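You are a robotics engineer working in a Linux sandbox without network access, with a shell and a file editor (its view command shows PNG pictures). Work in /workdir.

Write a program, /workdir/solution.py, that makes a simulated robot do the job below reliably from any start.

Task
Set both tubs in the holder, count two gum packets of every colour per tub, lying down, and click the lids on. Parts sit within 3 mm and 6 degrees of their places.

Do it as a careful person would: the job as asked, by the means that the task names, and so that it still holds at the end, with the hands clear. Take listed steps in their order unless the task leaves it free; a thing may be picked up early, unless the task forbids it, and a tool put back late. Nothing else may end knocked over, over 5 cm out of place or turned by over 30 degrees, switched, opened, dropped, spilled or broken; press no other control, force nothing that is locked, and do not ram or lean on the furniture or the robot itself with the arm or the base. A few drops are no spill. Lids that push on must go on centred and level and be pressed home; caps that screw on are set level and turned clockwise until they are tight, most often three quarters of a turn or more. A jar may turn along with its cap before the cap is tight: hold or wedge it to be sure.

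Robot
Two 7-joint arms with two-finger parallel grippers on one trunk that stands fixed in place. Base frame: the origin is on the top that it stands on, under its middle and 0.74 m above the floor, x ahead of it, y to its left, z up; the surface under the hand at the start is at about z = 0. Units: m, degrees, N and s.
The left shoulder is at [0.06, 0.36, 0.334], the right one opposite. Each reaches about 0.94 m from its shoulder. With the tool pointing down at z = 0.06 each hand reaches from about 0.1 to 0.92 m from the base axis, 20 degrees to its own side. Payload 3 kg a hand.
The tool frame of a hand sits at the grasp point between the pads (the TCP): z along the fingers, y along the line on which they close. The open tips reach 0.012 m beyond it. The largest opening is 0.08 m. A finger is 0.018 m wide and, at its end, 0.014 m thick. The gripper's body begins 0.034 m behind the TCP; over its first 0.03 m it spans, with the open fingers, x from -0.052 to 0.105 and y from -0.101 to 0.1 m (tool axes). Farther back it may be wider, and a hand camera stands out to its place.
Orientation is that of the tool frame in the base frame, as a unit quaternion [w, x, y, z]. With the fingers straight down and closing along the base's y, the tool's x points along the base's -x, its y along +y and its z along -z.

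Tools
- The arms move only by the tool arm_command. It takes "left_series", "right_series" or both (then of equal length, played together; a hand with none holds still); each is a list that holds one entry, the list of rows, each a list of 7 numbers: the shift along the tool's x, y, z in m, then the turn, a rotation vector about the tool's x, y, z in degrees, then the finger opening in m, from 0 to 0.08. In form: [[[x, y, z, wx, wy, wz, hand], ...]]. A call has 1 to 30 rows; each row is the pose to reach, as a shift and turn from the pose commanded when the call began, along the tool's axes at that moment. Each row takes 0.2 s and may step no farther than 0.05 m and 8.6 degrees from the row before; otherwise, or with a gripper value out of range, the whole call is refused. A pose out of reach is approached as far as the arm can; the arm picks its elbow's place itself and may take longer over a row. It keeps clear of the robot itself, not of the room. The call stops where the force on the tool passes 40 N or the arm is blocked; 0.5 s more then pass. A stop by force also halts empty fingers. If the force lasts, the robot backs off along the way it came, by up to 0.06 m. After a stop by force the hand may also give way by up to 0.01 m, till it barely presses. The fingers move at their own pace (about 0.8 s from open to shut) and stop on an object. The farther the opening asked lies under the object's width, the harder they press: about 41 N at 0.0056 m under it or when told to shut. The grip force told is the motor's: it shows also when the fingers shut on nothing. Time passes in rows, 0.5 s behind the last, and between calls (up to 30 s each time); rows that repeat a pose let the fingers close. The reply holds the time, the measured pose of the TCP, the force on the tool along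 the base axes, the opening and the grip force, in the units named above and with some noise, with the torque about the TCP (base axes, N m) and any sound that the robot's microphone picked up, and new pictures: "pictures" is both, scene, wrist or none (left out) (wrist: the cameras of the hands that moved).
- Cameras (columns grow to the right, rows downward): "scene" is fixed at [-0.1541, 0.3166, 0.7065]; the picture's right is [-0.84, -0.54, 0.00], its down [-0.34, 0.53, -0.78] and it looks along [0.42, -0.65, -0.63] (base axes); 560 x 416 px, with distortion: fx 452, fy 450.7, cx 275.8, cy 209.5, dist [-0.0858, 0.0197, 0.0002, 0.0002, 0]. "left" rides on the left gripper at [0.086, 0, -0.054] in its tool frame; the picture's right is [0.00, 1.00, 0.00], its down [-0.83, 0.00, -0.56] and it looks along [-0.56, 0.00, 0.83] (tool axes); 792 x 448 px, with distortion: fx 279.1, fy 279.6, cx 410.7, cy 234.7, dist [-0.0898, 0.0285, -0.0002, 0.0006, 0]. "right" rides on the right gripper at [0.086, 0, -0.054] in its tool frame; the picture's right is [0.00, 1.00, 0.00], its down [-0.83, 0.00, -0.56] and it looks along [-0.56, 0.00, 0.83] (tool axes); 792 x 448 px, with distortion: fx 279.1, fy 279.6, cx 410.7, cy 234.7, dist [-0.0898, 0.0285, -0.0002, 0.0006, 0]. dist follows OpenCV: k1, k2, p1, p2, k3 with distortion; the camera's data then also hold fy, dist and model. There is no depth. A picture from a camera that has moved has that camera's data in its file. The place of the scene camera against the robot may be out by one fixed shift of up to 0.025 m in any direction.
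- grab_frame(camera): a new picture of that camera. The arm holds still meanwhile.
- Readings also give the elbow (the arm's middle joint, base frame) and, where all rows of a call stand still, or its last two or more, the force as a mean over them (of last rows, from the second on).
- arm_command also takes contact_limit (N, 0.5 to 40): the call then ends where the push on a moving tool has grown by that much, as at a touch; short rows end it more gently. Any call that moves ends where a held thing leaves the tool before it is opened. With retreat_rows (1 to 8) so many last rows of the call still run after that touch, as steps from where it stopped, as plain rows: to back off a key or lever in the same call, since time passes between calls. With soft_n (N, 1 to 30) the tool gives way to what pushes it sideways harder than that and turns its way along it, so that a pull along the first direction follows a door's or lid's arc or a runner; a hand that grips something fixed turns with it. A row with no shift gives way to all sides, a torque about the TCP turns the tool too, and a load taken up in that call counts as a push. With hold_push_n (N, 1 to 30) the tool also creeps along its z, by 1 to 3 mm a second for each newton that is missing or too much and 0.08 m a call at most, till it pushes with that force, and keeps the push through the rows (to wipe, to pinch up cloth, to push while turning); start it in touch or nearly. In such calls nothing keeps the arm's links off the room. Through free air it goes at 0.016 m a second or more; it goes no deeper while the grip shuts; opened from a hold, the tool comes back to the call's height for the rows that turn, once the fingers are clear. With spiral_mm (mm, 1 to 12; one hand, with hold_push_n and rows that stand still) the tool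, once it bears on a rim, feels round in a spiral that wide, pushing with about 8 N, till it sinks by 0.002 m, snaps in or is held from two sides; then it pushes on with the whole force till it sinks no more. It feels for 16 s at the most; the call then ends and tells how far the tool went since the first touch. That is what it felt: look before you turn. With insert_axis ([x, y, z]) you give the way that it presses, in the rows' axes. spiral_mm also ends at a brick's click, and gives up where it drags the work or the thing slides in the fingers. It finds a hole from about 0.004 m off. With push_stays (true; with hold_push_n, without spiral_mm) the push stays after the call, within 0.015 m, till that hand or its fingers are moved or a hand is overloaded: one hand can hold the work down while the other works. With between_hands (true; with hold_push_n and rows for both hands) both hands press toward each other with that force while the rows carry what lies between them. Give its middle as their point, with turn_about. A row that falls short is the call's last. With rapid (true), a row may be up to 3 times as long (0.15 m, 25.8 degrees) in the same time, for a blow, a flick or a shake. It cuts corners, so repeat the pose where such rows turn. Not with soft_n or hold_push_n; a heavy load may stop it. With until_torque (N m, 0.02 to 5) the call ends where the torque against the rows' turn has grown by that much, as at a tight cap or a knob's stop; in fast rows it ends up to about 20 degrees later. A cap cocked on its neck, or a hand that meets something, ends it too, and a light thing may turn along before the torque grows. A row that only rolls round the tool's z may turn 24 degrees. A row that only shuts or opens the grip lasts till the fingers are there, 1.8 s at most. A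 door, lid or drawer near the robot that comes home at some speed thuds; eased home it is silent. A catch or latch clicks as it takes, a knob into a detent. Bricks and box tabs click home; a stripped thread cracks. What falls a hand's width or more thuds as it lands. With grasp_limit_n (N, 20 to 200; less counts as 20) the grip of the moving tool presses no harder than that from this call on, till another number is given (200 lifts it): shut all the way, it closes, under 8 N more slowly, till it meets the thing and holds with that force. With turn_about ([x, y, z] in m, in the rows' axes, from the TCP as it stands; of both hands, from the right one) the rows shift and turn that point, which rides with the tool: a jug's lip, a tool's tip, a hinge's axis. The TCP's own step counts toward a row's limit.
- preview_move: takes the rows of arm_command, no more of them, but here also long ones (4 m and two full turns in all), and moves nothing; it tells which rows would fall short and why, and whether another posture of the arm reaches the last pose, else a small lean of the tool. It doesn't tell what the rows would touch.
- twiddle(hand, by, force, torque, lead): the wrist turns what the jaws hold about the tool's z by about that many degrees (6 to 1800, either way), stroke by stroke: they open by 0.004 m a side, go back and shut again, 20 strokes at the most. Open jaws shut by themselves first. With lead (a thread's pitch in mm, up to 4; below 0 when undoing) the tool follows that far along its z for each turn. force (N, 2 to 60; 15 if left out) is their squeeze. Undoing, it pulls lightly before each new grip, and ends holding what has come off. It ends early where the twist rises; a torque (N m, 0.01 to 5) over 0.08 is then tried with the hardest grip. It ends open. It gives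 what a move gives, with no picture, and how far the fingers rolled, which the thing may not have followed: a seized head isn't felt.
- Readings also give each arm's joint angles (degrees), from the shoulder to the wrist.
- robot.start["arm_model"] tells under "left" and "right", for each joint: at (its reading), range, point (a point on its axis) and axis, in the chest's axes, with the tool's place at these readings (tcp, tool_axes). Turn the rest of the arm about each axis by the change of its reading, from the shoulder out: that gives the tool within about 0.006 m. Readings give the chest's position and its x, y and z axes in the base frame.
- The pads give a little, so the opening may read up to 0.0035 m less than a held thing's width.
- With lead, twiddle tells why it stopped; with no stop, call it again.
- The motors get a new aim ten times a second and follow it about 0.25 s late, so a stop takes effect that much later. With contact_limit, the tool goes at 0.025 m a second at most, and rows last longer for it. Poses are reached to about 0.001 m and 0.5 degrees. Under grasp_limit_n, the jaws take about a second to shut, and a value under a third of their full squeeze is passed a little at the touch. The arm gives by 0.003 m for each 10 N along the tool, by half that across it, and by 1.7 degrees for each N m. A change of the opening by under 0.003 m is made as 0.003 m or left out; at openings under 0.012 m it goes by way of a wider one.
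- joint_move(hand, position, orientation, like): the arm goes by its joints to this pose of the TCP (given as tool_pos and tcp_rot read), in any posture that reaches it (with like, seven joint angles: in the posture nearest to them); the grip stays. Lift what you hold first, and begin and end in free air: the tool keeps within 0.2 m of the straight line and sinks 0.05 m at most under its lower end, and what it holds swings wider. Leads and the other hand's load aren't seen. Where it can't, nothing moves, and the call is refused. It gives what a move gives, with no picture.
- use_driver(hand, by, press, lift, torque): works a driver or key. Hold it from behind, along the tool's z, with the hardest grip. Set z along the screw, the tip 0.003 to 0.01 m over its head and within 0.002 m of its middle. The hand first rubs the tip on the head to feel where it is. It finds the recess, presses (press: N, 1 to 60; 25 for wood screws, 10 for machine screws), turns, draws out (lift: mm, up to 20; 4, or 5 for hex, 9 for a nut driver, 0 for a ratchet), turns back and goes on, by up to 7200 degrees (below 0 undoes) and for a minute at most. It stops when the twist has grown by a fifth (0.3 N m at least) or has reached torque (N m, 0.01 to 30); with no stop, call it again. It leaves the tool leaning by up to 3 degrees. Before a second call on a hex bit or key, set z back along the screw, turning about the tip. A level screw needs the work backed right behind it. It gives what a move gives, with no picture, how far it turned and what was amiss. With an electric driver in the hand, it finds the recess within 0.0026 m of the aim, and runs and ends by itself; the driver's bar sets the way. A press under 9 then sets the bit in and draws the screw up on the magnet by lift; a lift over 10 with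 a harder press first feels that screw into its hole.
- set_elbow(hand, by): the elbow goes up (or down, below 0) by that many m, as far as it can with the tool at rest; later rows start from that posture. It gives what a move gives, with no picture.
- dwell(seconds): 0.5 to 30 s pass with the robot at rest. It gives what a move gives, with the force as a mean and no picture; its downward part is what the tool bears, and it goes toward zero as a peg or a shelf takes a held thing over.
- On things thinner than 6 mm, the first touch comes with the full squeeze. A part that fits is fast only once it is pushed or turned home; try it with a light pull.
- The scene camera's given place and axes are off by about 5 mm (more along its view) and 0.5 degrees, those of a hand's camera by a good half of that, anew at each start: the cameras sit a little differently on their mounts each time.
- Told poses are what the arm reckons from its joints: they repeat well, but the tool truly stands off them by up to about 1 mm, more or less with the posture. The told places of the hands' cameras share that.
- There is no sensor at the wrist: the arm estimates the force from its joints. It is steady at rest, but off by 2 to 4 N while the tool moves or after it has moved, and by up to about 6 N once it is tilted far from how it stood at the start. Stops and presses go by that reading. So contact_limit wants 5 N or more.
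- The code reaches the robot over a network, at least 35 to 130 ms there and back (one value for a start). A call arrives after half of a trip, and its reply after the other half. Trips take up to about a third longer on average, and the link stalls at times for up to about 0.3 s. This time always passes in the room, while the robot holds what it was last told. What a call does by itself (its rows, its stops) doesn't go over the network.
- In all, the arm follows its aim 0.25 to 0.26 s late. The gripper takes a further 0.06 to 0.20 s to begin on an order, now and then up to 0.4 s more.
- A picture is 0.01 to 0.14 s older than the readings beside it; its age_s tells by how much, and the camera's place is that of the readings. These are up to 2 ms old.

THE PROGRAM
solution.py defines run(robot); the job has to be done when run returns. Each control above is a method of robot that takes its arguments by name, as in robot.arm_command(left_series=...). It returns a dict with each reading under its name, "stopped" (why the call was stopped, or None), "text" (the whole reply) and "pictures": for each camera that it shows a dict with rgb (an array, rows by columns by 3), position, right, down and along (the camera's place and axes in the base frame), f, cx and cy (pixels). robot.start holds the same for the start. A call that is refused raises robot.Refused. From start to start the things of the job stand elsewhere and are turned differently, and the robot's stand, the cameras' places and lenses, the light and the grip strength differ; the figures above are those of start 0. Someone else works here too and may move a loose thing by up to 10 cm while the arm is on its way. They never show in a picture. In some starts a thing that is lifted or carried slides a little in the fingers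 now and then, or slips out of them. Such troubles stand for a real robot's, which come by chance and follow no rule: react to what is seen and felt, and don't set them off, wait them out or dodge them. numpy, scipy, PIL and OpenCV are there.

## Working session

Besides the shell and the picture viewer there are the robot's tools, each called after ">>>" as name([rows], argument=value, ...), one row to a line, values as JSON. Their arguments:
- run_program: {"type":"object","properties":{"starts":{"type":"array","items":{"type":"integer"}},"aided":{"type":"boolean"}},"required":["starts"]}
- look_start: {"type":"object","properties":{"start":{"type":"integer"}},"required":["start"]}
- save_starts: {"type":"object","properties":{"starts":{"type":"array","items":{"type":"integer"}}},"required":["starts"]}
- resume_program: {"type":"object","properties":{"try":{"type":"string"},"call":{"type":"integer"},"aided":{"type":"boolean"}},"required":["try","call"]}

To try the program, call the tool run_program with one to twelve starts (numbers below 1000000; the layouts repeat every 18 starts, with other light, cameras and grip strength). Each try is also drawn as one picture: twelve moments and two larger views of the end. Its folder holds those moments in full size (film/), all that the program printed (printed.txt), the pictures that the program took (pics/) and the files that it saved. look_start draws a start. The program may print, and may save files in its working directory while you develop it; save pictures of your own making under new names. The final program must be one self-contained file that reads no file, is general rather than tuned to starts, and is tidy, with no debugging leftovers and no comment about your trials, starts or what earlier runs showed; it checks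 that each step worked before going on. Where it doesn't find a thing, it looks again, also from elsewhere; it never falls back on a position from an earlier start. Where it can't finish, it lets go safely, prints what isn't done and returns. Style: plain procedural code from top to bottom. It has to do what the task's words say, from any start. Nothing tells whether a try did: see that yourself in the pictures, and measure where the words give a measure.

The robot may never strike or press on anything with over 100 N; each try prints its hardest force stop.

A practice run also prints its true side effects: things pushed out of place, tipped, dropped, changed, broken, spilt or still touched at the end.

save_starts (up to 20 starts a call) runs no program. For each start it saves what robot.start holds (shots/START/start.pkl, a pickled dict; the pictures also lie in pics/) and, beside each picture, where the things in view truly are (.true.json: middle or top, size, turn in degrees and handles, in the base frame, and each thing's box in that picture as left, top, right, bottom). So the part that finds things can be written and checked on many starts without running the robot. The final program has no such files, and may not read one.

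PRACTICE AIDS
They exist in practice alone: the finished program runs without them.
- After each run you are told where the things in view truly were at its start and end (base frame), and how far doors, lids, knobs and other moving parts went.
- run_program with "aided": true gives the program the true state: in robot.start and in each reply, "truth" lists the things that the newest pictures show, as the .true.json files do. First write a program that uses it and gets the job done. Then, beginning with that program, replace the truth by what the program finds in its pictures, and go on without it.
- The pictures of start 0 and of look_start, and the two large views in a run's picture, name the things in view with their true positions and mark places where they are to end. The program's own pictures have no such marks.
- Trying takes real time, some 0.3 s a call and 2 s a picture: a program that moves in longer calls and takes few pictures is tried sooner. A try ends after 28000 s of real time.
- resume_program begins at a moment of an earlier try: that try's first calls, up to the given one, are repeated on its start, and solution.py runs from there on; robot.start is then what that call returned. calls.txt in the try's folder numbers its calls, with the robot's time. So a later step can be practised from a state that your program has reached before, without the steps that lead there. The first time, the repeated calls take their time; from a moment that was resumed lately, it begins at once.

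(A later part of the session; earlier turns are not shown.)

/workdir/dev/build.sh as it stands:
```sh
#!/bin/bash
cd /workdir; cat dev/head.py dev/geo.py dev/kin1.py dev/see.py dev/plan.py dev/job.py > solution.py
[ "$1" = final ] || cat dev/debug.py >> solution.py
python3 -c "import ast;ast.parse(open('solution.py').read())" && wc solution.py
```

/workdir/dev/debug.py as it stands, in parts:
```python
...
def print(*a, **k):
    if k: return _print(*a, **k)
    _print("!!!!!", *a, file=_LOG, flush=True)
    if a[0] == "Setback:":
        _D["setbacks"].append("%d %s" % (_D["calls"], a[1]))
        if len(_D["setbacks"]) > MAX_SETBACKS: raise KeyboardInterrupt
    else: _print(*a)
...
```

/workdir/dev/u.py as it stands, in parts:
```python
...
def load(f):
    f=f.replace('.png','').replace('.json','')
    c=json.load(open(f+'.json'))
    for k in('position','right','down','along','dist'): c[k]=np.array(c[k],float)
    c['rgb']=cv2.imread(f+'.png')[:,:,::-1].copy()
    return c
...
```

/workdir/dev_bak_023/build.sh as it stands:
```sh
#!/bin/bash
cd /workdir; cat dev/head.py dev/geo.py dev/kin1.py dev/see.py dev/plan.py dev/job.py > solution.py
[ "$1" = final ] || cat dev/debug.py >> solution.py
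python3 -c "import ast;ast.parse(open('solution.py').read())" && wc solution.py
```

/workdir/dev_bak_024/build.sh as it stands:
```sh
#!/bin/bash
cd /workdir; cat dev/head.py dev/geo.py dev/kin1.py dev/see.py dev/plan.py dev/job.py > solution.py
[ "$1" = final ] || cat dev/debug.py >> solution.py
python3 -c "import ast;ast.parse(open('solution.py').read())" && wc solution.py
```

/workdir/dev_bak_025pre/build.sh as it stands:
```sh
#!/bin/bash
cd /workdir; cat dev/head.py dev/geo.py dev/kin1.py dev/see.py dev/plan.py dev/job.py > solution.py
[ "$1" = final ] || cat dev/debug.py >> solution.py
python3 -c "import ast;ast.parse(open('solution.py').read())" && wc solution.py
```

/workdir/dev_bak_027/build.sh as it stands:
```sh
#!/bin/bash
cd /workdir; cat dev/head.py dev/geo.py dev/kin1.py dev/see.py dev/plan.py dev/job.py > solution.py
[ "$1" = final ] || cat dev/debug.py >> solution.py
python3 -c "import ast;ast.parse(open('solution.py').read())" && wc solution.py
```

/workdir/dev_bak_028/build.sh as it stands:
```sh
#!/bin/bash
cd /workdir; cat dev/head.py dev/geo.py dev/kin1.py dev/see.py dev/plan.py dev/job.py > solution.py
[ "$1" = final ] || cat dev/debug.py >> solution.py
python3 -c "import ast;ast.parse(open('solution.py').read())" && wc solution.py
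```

View /workdir/v/a.png

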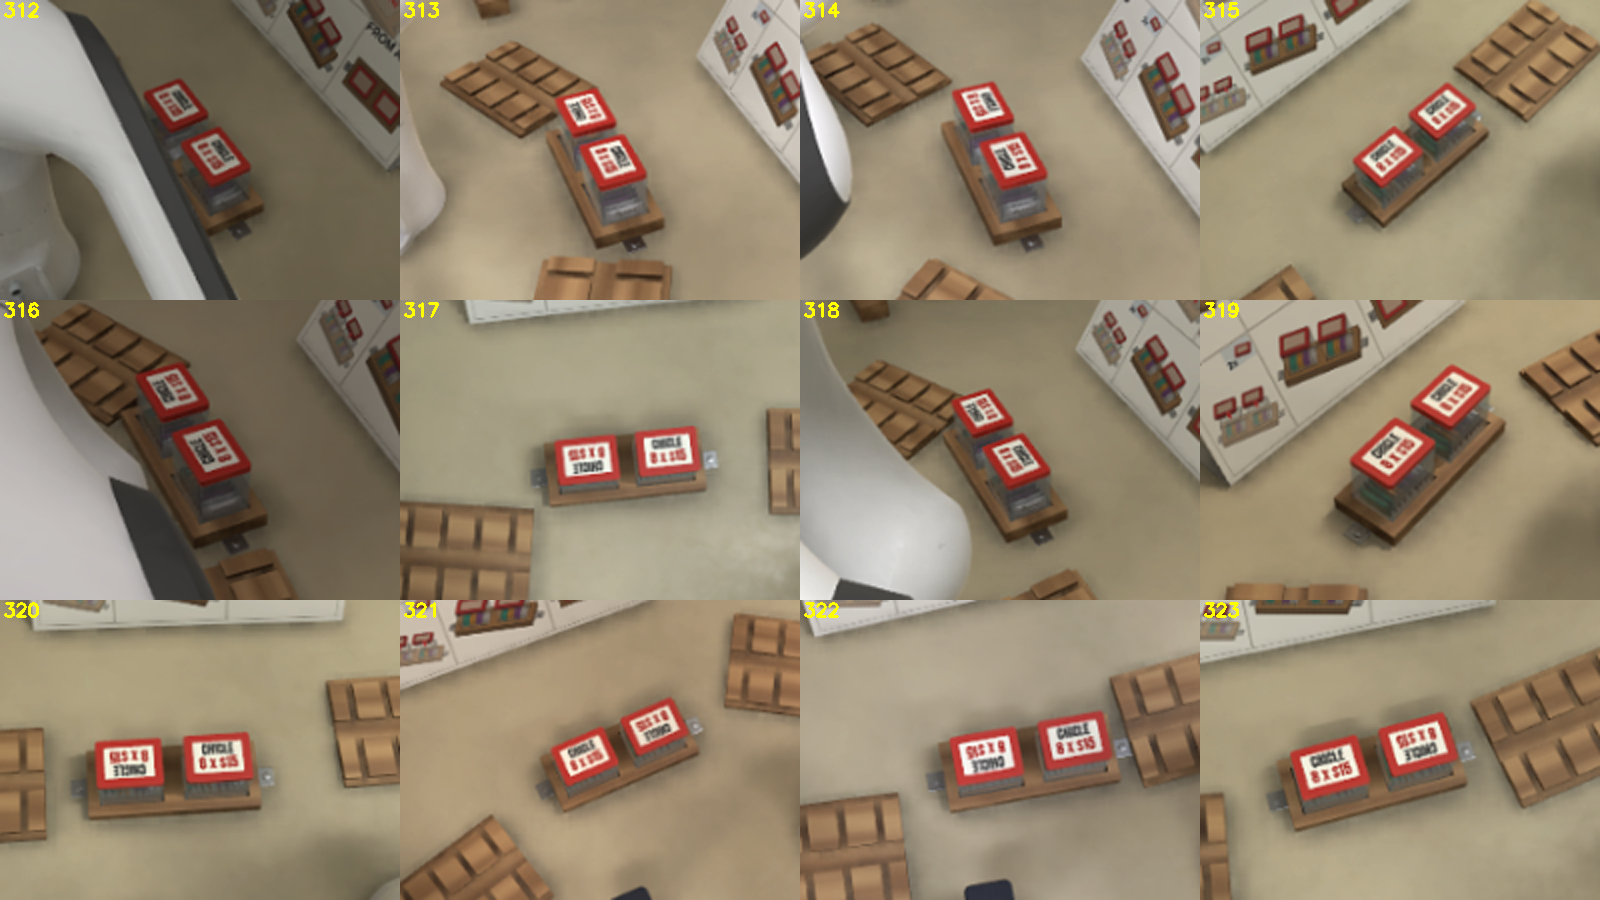

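View /workdir/runs/030_start320/film.png

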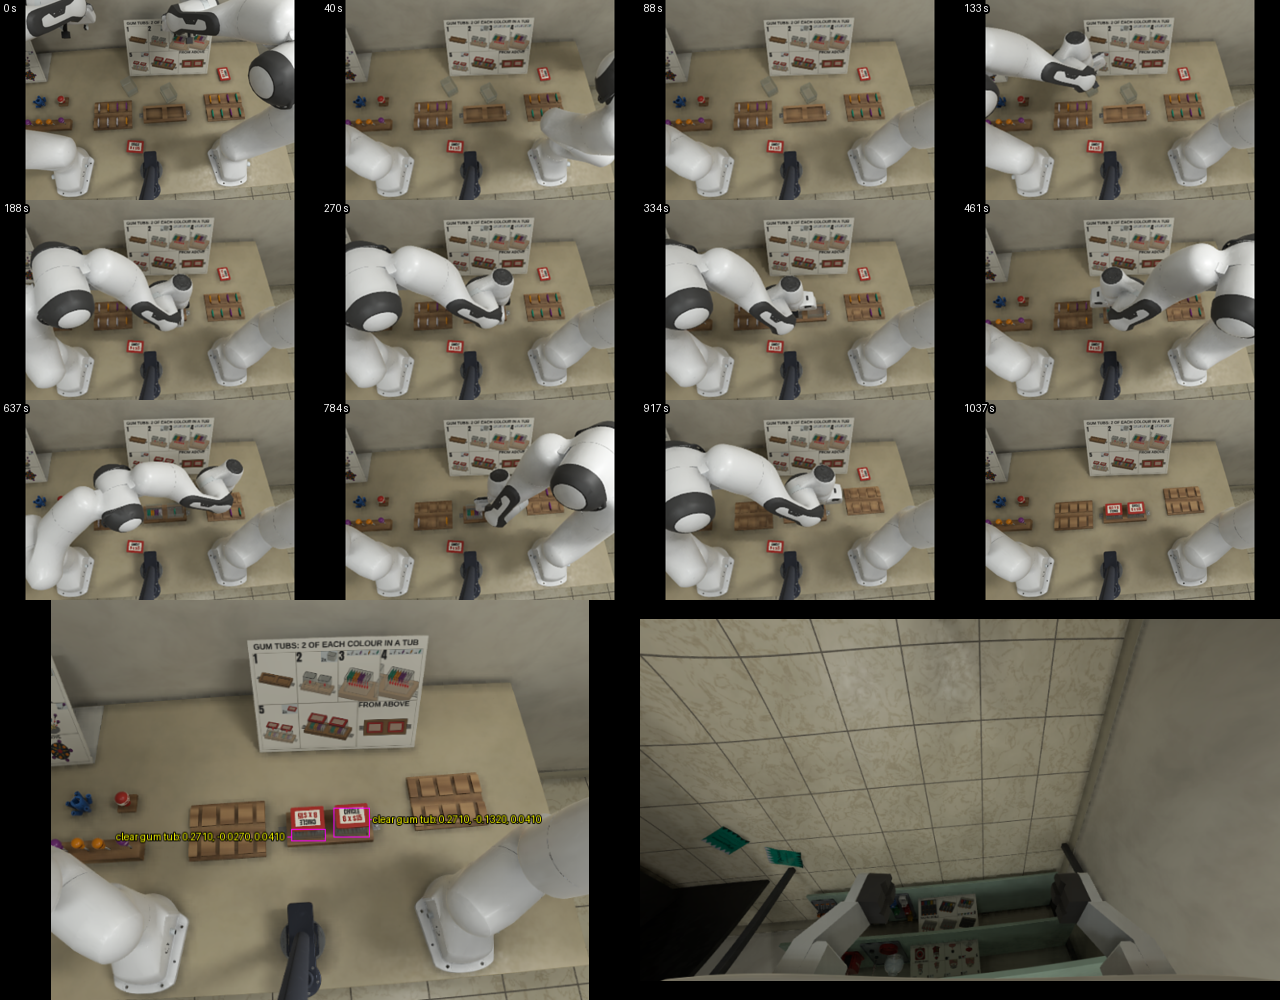

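```bash
cd /workdir; cat > dev/picl.py <<'EOF'
import sys, json, glob, numpy as np
for f in sorted(glob.glob('runs/'+sys.argv[1]+'/pics/*.json'))[int(sys.argv[2]):int(sys.argv[3])]:
    if 'scene' in f or 'true' in f: continue
    d=json.load(open(f)); dn,al=np.array(d['down']),np.array(d['along'])
    x=-0.83*dn-0.56*al; z=-0.56*dn+0.83*al
    print(f.split('/')[-1][:5], (np.array(d['position'])-0.086*x+0.054*z).round(3), end=' | ')
print()
EOF
python3 dev/picl.py 030_start320 20 50; python3 dev/picl.py 030_start321 20 70;  python3 dev/picl.py 030_start317 60 110
```

```text
066_l [ 0.271 -0.061  0.2  ] | 068_l [ 0.171 -0.081  0.201] | 072_l [ 0.267 -0.386  0.201] | 075_l [0.379 0.177 0.201] | 078_l [0.421 0.09  0.141] | 080_l [0.421 0.091 0.086] | 093_l [ 0.369 -0.108  0.141] | 095_l [ 0.369 -0.108  0.086] | 140_l [ 0.421 -0.15   0.201] | 142_l [ 0.381 -0.15   0.2  ] | 145_l [ 0.401 -0.13   0.2  ] | 147_l [ 0.401 -0.17   0.2  ] | 150_l [ 0.415 -0.136  0.2  ] | 153_l [ 0.402 -0.151  0.14 ] | 155_l [ 0.405 -0.15   0.087] | 167_l [ 0.25  -0.318  0.141] | 169_l [ 0.25  -0.318  0.07 ] | 185_l [ 0.27  -0.029  0.126] | 188_l [ 0.251 -0.363  0.14 ] | 190_l [ 0.251 -0.364  0.07 ] | 198_l [ 0.27  -0.03   0.126] | 215_l [ 0.271 -0.028  0.127] | 218_l [ 0.328 -0.319  0.141] | 220_l [ 0.33 -0.32  0.07] | 226_l [ 0.27  -0.029  0.125] | 243_l [ 0.27  -0.028  0.125] | 251_r [0.241 0.155 0.141] | 253_r [0.24  0.155 0.07 ] | 260_r [ 0.269 -0.028  0.126] | 272_r [ 0.27  -0.029  0.126] | 
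067_l [ 0.255 -0.065  0.2  ] | 069_l [ 0.17  -0.079  0.2  ] | 072_l [ 0.279 -0.364  0.201] | 081_r [0.197 0.192 0.201] | 084_r [ 0.363 -0.131  0.141] | 086_r [ 0.362 -0.13   0.087] | 094_r [ 0.382 -0.131  0.2  ] | 097_r [ 0.343 -0.13   0.201] | 099_r [ 0.362 -0.151  0.2  ] | 102_r [ 0.377 -0.116  0.201] | 104_r [ 0.376 -0.144  0.201] | 107_r [ 0.372 -0.026  0.201] | 109_r [ 0.332 -0.026  0.201] | 111_r [ 0.352 -0.045  0.201] | 114_r [ 0.366 -0.04   0.201] | 116_r [ 0.366 -0.012  0.201] | 126_l [ 0.129 -0.123  0.141] | 128_l [ 0.129 -0.122  0.086] | 149_l [ 0.395 -0.049  0.14 ] | 151_l [ 0.394 -0.05   0.088] | 166_l [ 0.386 -0.099  0.201] | 168_l [ 0.347 -0.099  0.2  ] | 170_l [ 0.367 -0.079  0.2  ] | 173_l [ 0.366 -0.119  0.201] | 175_l [ 0.381 -0.085  0.2  ] | 178_l [ 0.398 -0.111  0.16 ] | 180_l [ 0.399 -0.111  0.124] | 187_l [ 0.369 -0.095  0.141] | 190_l [ 0.391 -0.09   0.141] | 192_l [ 0.39  -0.091  0.1  ] | 207_l [ 0.38  -0.049  0.2  ] | 209_l [ 0.42  -0.05   0.201] | 211_l [ 0.4   -0.029  0.201] | 214_l [ 0.385 -0.063  0.201] | 216_l [ 0.386 -0.035  0.201] | 218_l [ 0.399 -0.049  0.141] | 221_l [ 0.398 -0.05   0.087] | 232_l [ 0.264 -0.285  0.14 ] | 235_l [ 0.262 -0.285  0.07 ] | 249_l [ 0.269 -0.027  0.125] | 253_l [ 0.238 -0.325  0.14 ] | 255_l [ 0.238 -0.325  0.07 ] | 262_l [ 0.269 -0.028  0.125] | 273_l [ 0.27  -0.027  0.126] | 275_l [ 0.329 -0.327  0.141] | 277_l [ 0.329 -0.327  0.07 ] | 283_l [ 0.27  -0.028  0.126] | 294_l [ 0.269 -0.027  0.126] | 301_r [0.145 0.161 0.141] | 303_r [0.144 0.161 0.07 ] | 
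299_r [0.253 0.184 0.201] | 301_r [0.267 0.15  0.201] | 310_l [ 0.334 -0.347  0.14 ] | 312_l [ 0.335 -0.348  0.069] | 319_l [ 0.32  -0.081  0.125] | 328_l [ 0.32  -0.08   0.126] | 330_l [ 0.329 -0.393  0.14 ] | 332_l [ 0.33  -0.394  0.07 ] | 347_l [0.32  0.023 0.126] | 349_l [ 0.253 -0.384  0.141] | 351_l [ 0.25  -0.384  0.07 ] | 357_l [0.319 0.023 0.125] | 368_l [0.32  0.023 0.126] | 370_l [ 0.339 -0.303  0.141] | 372_l [ 0.34  -0.303  0.07 ] | 378_l [0.32  0.022 0.126] | 389_l [0.319 0.023 0.125] | 397_r [0.186 0.233 0.141] | 399_r [0.184 0.231 0.07 ] | 407_r [0.32  0.022 0.126] | 418_r [0.32  0.021 0.126] | 421_r [0.193 0.276 0.141] | 423_r [0.192 0.277 0.07 ] | 431_r [0.32  0.021 0.126] | 441_r [0.321 0.022 0.126] | 449_l [ 0.257 -0.339  0.14 ] | 451_l [ 0.256 -0.339  0.07 ] | 457_l [0.32  0.023 0.126] | 467_l [0.319 0.023 0.125] | 477_r [0.263 0.22  0.141] | 479_r [0.262 0.22  0.069] | 485_r [0.32  0.021 0.126] | 496_r [0.321 0.022 0.125] | 499_r [0.258 0.16  0.14 ] | 501_r [0.256 0.161 0.075] | 520_r [0.319 0.02  0.126] | 522_r [ 0.438 -0.053  0.141] | 524_r [ 0.439 -0.053  0.055] | 531_r [ 0.321 -0.082  0.135] | 553_l [0.502 0.387 0.14 ] | 556_l [0.501 0.387 0.055] | 562_l [0.32  0.012 0.135] | 
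```

```bash
cd /workdir; python3 dev/picl.py 030_start317 48 63; python3 - <<'EOF'
import cv2,numpy as np,glob
fs=sorted(glob.glob('runs/030_start317/pics/*.png'))[53:59]
print(fs)
ims=[cv2.putText(cv2.imread(f),f[-13:-4],(5,25),0,0.8,(0,255,255),2) for f in fs]
cv2.imwrite('v/a.png',np.vstack([np.hstack(ims[i:i+2]) for i in (0,2,4)]))
EOF
```

```text
242_r [0.247 0.129 0.07 ] | 249_r [ 0.321 -0.082  0.126] | 259_r [ 0.321 -0.082  0.126] | 261_r [0.17  0.141 0.14 ] | 264_r [0.17  0.141 0.07 ] | 270_r [ 0.32  -0.082  0.126] | 282_r [ 0.321 -0.082  0.126] | 284_r [0.254 0.175 0.141] | 286_r [0.254 0.167 0.07 ] | 292_r [0.273 0.164 0.201] | 295_r [0.234 0.164 0.201] | 297_r [0.254 0.144 0.201] | 299_r [0.253 0.184 0.201] | 301_r [0.267 0.15  0.201] | 310_l [ 0.334 -0.347  0.14 ] | 
['runs/030_start317/pics/270_right.png', 'runs/030_start317/pics/282_right.png', 'runs/030_start317/pics/284_right.png', 'runs/030_start317/pics/286_right.png', 'runs/030_start317/pics/292_right.png', 'runs/030_start317/pics/295_right.png']
```

View /workdir/v/a.png

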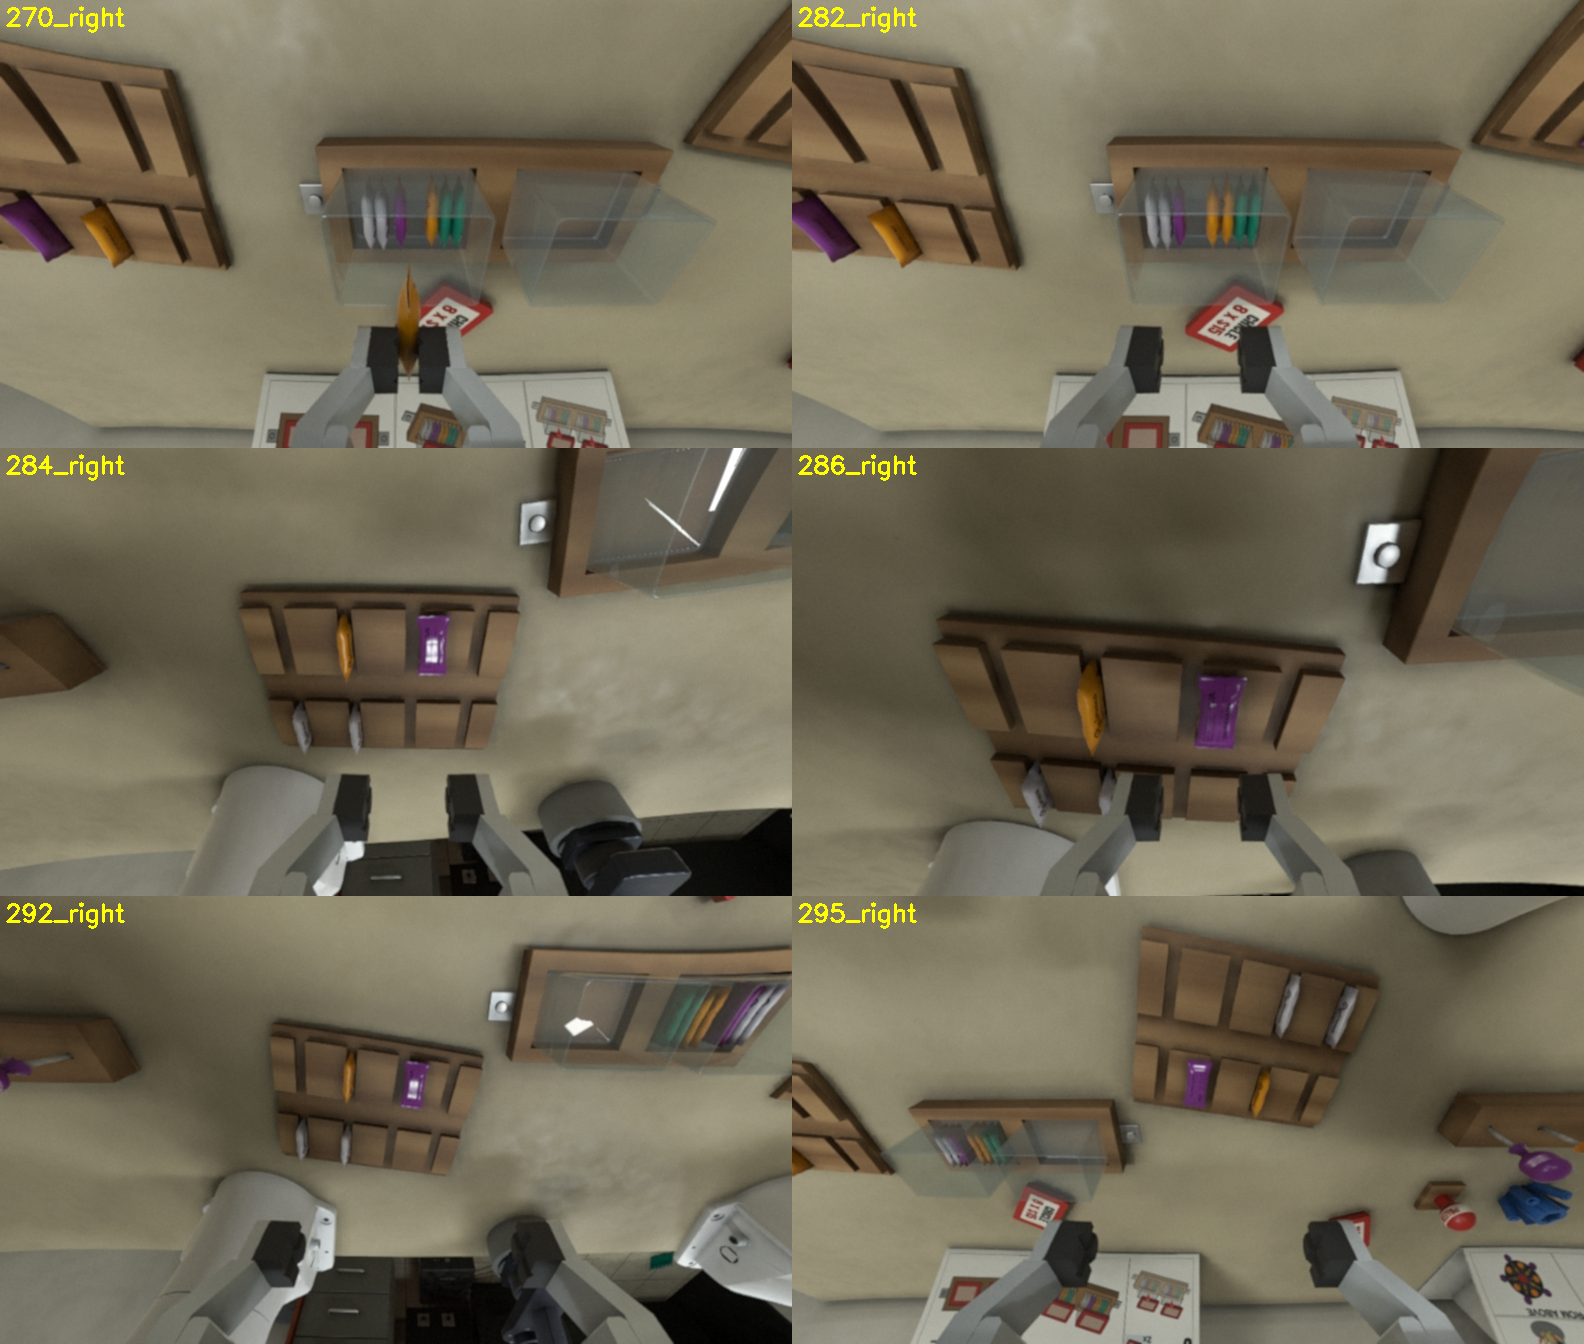

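```bash
cd /workdir; python3 dev/picl.py 030_start317 20 55; python3 - <<'EOF'
import cv2,numpy as np,glob
fs=[f for f in sorted(glob.glob('runs/030_start317/pics/*.png')) if f[-13:-10] in ('240','242','261','264')]
print(fs)
ims=[cv2.putText(cv2.imread(f),f[-13:-4],(5,25),0,0.8,(0,255,255),2) for f in fs]
while len(ims)<4: ims.append(ims[0]*0)
cv2.imwrite('v/a.png',np.vstack([np.hstack(ims[i:i+2]) for i in (0,2)]))
EOF
```

```text
063_l [ 0.306 -0.015  0.201] | 066_l [ 0.3   -0.029  0.201] | 068_l [ 0.278 -0.322  0.201] | 081_r [0.239 0.204 0.201] | 084_r [0.403 0.188 0.142] | 086_r [0.402 0.187 0.087] | 099_r [ 0.195 -0.028  0.14 ] | 102_r [ 0.193 -0.029  0.087] | 120_l [ 0.267 -0.247  0.141] | 123_l [ 0.267 -0.246  0.07 ] | 138_l [ 0.32  -0.081  0.126] | 141_l [ 0.262 -0.291  0.141] | 143_l [ 0.262 -0.292  0.07 ] | 150_l [ 0.319 -0.082  0.126] | 161_l [ 0.32  -0.081  0.126] | 163_l [ 0.345 -0.256  0.141] | 166_l [ 0.345 -0.257  0.07 ] | 172_l [ 0.32  -0.082  0.126] | 183_l [ 0.319 -0.08   0.125] | 193_r [0.18  0.188 0.141] | 195_r [0.177 0.187 0.07 ] | 202_r [ 0.321 -0.082  0.126] | 214_r [ 0.321 -0.082  0.126] | 217_r [0.269 0.267 0.141] | 220_r [0.268 0.267 0.07 ] | 227_r [ 0.321 -0.082  0.126] | 238_r [ 0.32  -0.082  0.126] | 240_r [0.249 0.132 0.141] | 242_r [0.247 0.129 0.07 ] | 249_r [ 0.321 -0.082  0.126] | 259_r [ 0.321 -0.082  0.126] | 261_r [0.17  0.141 0.14 ] | 264_r [0.17  0.141 0.07 ] | 270_r [ 0.32  -0.082  0.126] | 282_r [ 0.321 -0.082  0.126] | 
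['runs/030_start317/pics/240_right.png', 'runs/030_start317/pics/242_right.png', 'runs/030_start317/pics/261_right.png', 'runs/030_start317/pics/264_right.png']
```

View /workdir/v/a.png

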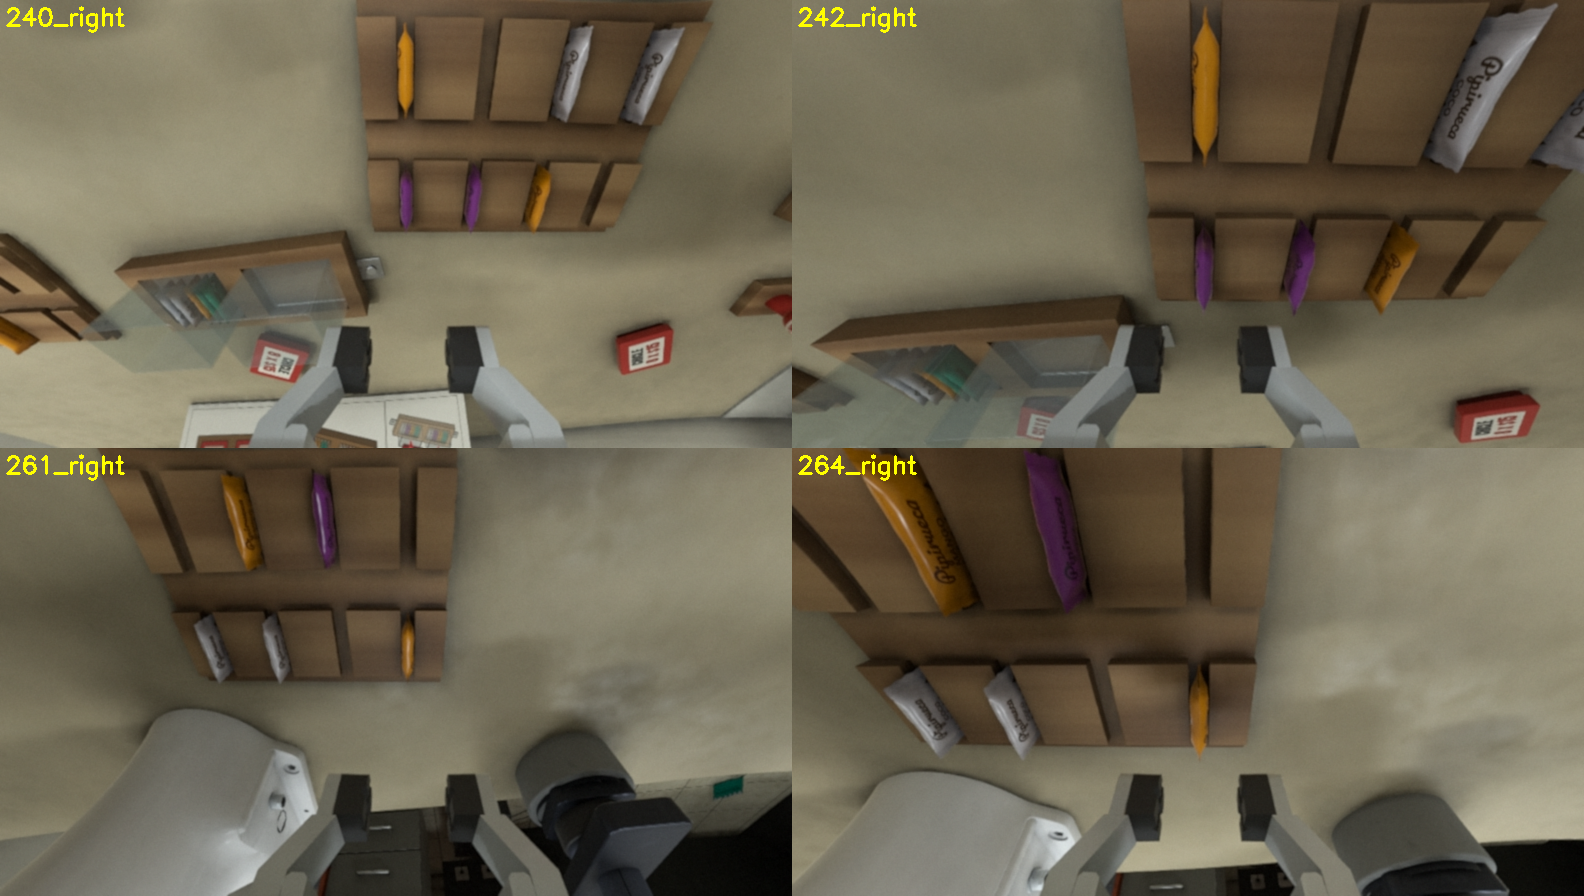

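```bash
cd /workdir; python3 -c "
import json;d=json.load(open('runs/030_start317/pics/264_right.json'));print(d['right'],d['along'])"; sed -n 205,250p runs/030_start317/calls.txt | awk '{printf "%s%s(%.1f) ", $1,substr($4,1,1),$2-p; p=$2}'; cat > solution.py <<'EOF'
def run(robot):
    print([line for line in robot.start["text"].split("\n") if not line.startswith(("left", "chest", "right_elb", "right joints"))])
EOF
```

```text
[-0.149, -0.9888, 0.0013] [-0.5599, 0.0833, -0.8244]
205a(395.2) 206a(1.2) 207a(1.1) 208a(1.4) 209j(1.7) 210a(1.0) 211a(1.0) 212a(1.8) 213a(1.9) 214a(1.0) 215a(1.6) 216a(1.4) 217a(1.2) 218a(1.2) 219a(1.7) 220a(1.2) 221j(4.8) 222a(1.0) 223a(1.5) 224a(1.0) 225a(2.4) 226a(1.2) 227a(1.0) 228a(1.6) 229j(3.9) 230a(1.0) 231a(1.1) 232a(1.8) 233a(1.8) 234a(1.0) 235a(1.7) 236a(1.4) 237a(1.4) 238a(1.2) 239a(1.2) 240a(1.6) 241a(1.2) 242j(4.9) 243a(1.0) 244a(1.5) 245a(1.0) 246a(2.3) 247a(1.2) 248a(1.3) 249a(1.6) 250j(1.2) 
```

```bash
cd /workdir; dev/build.sh
```

```text
 1921 12594 97598 solution.py
```

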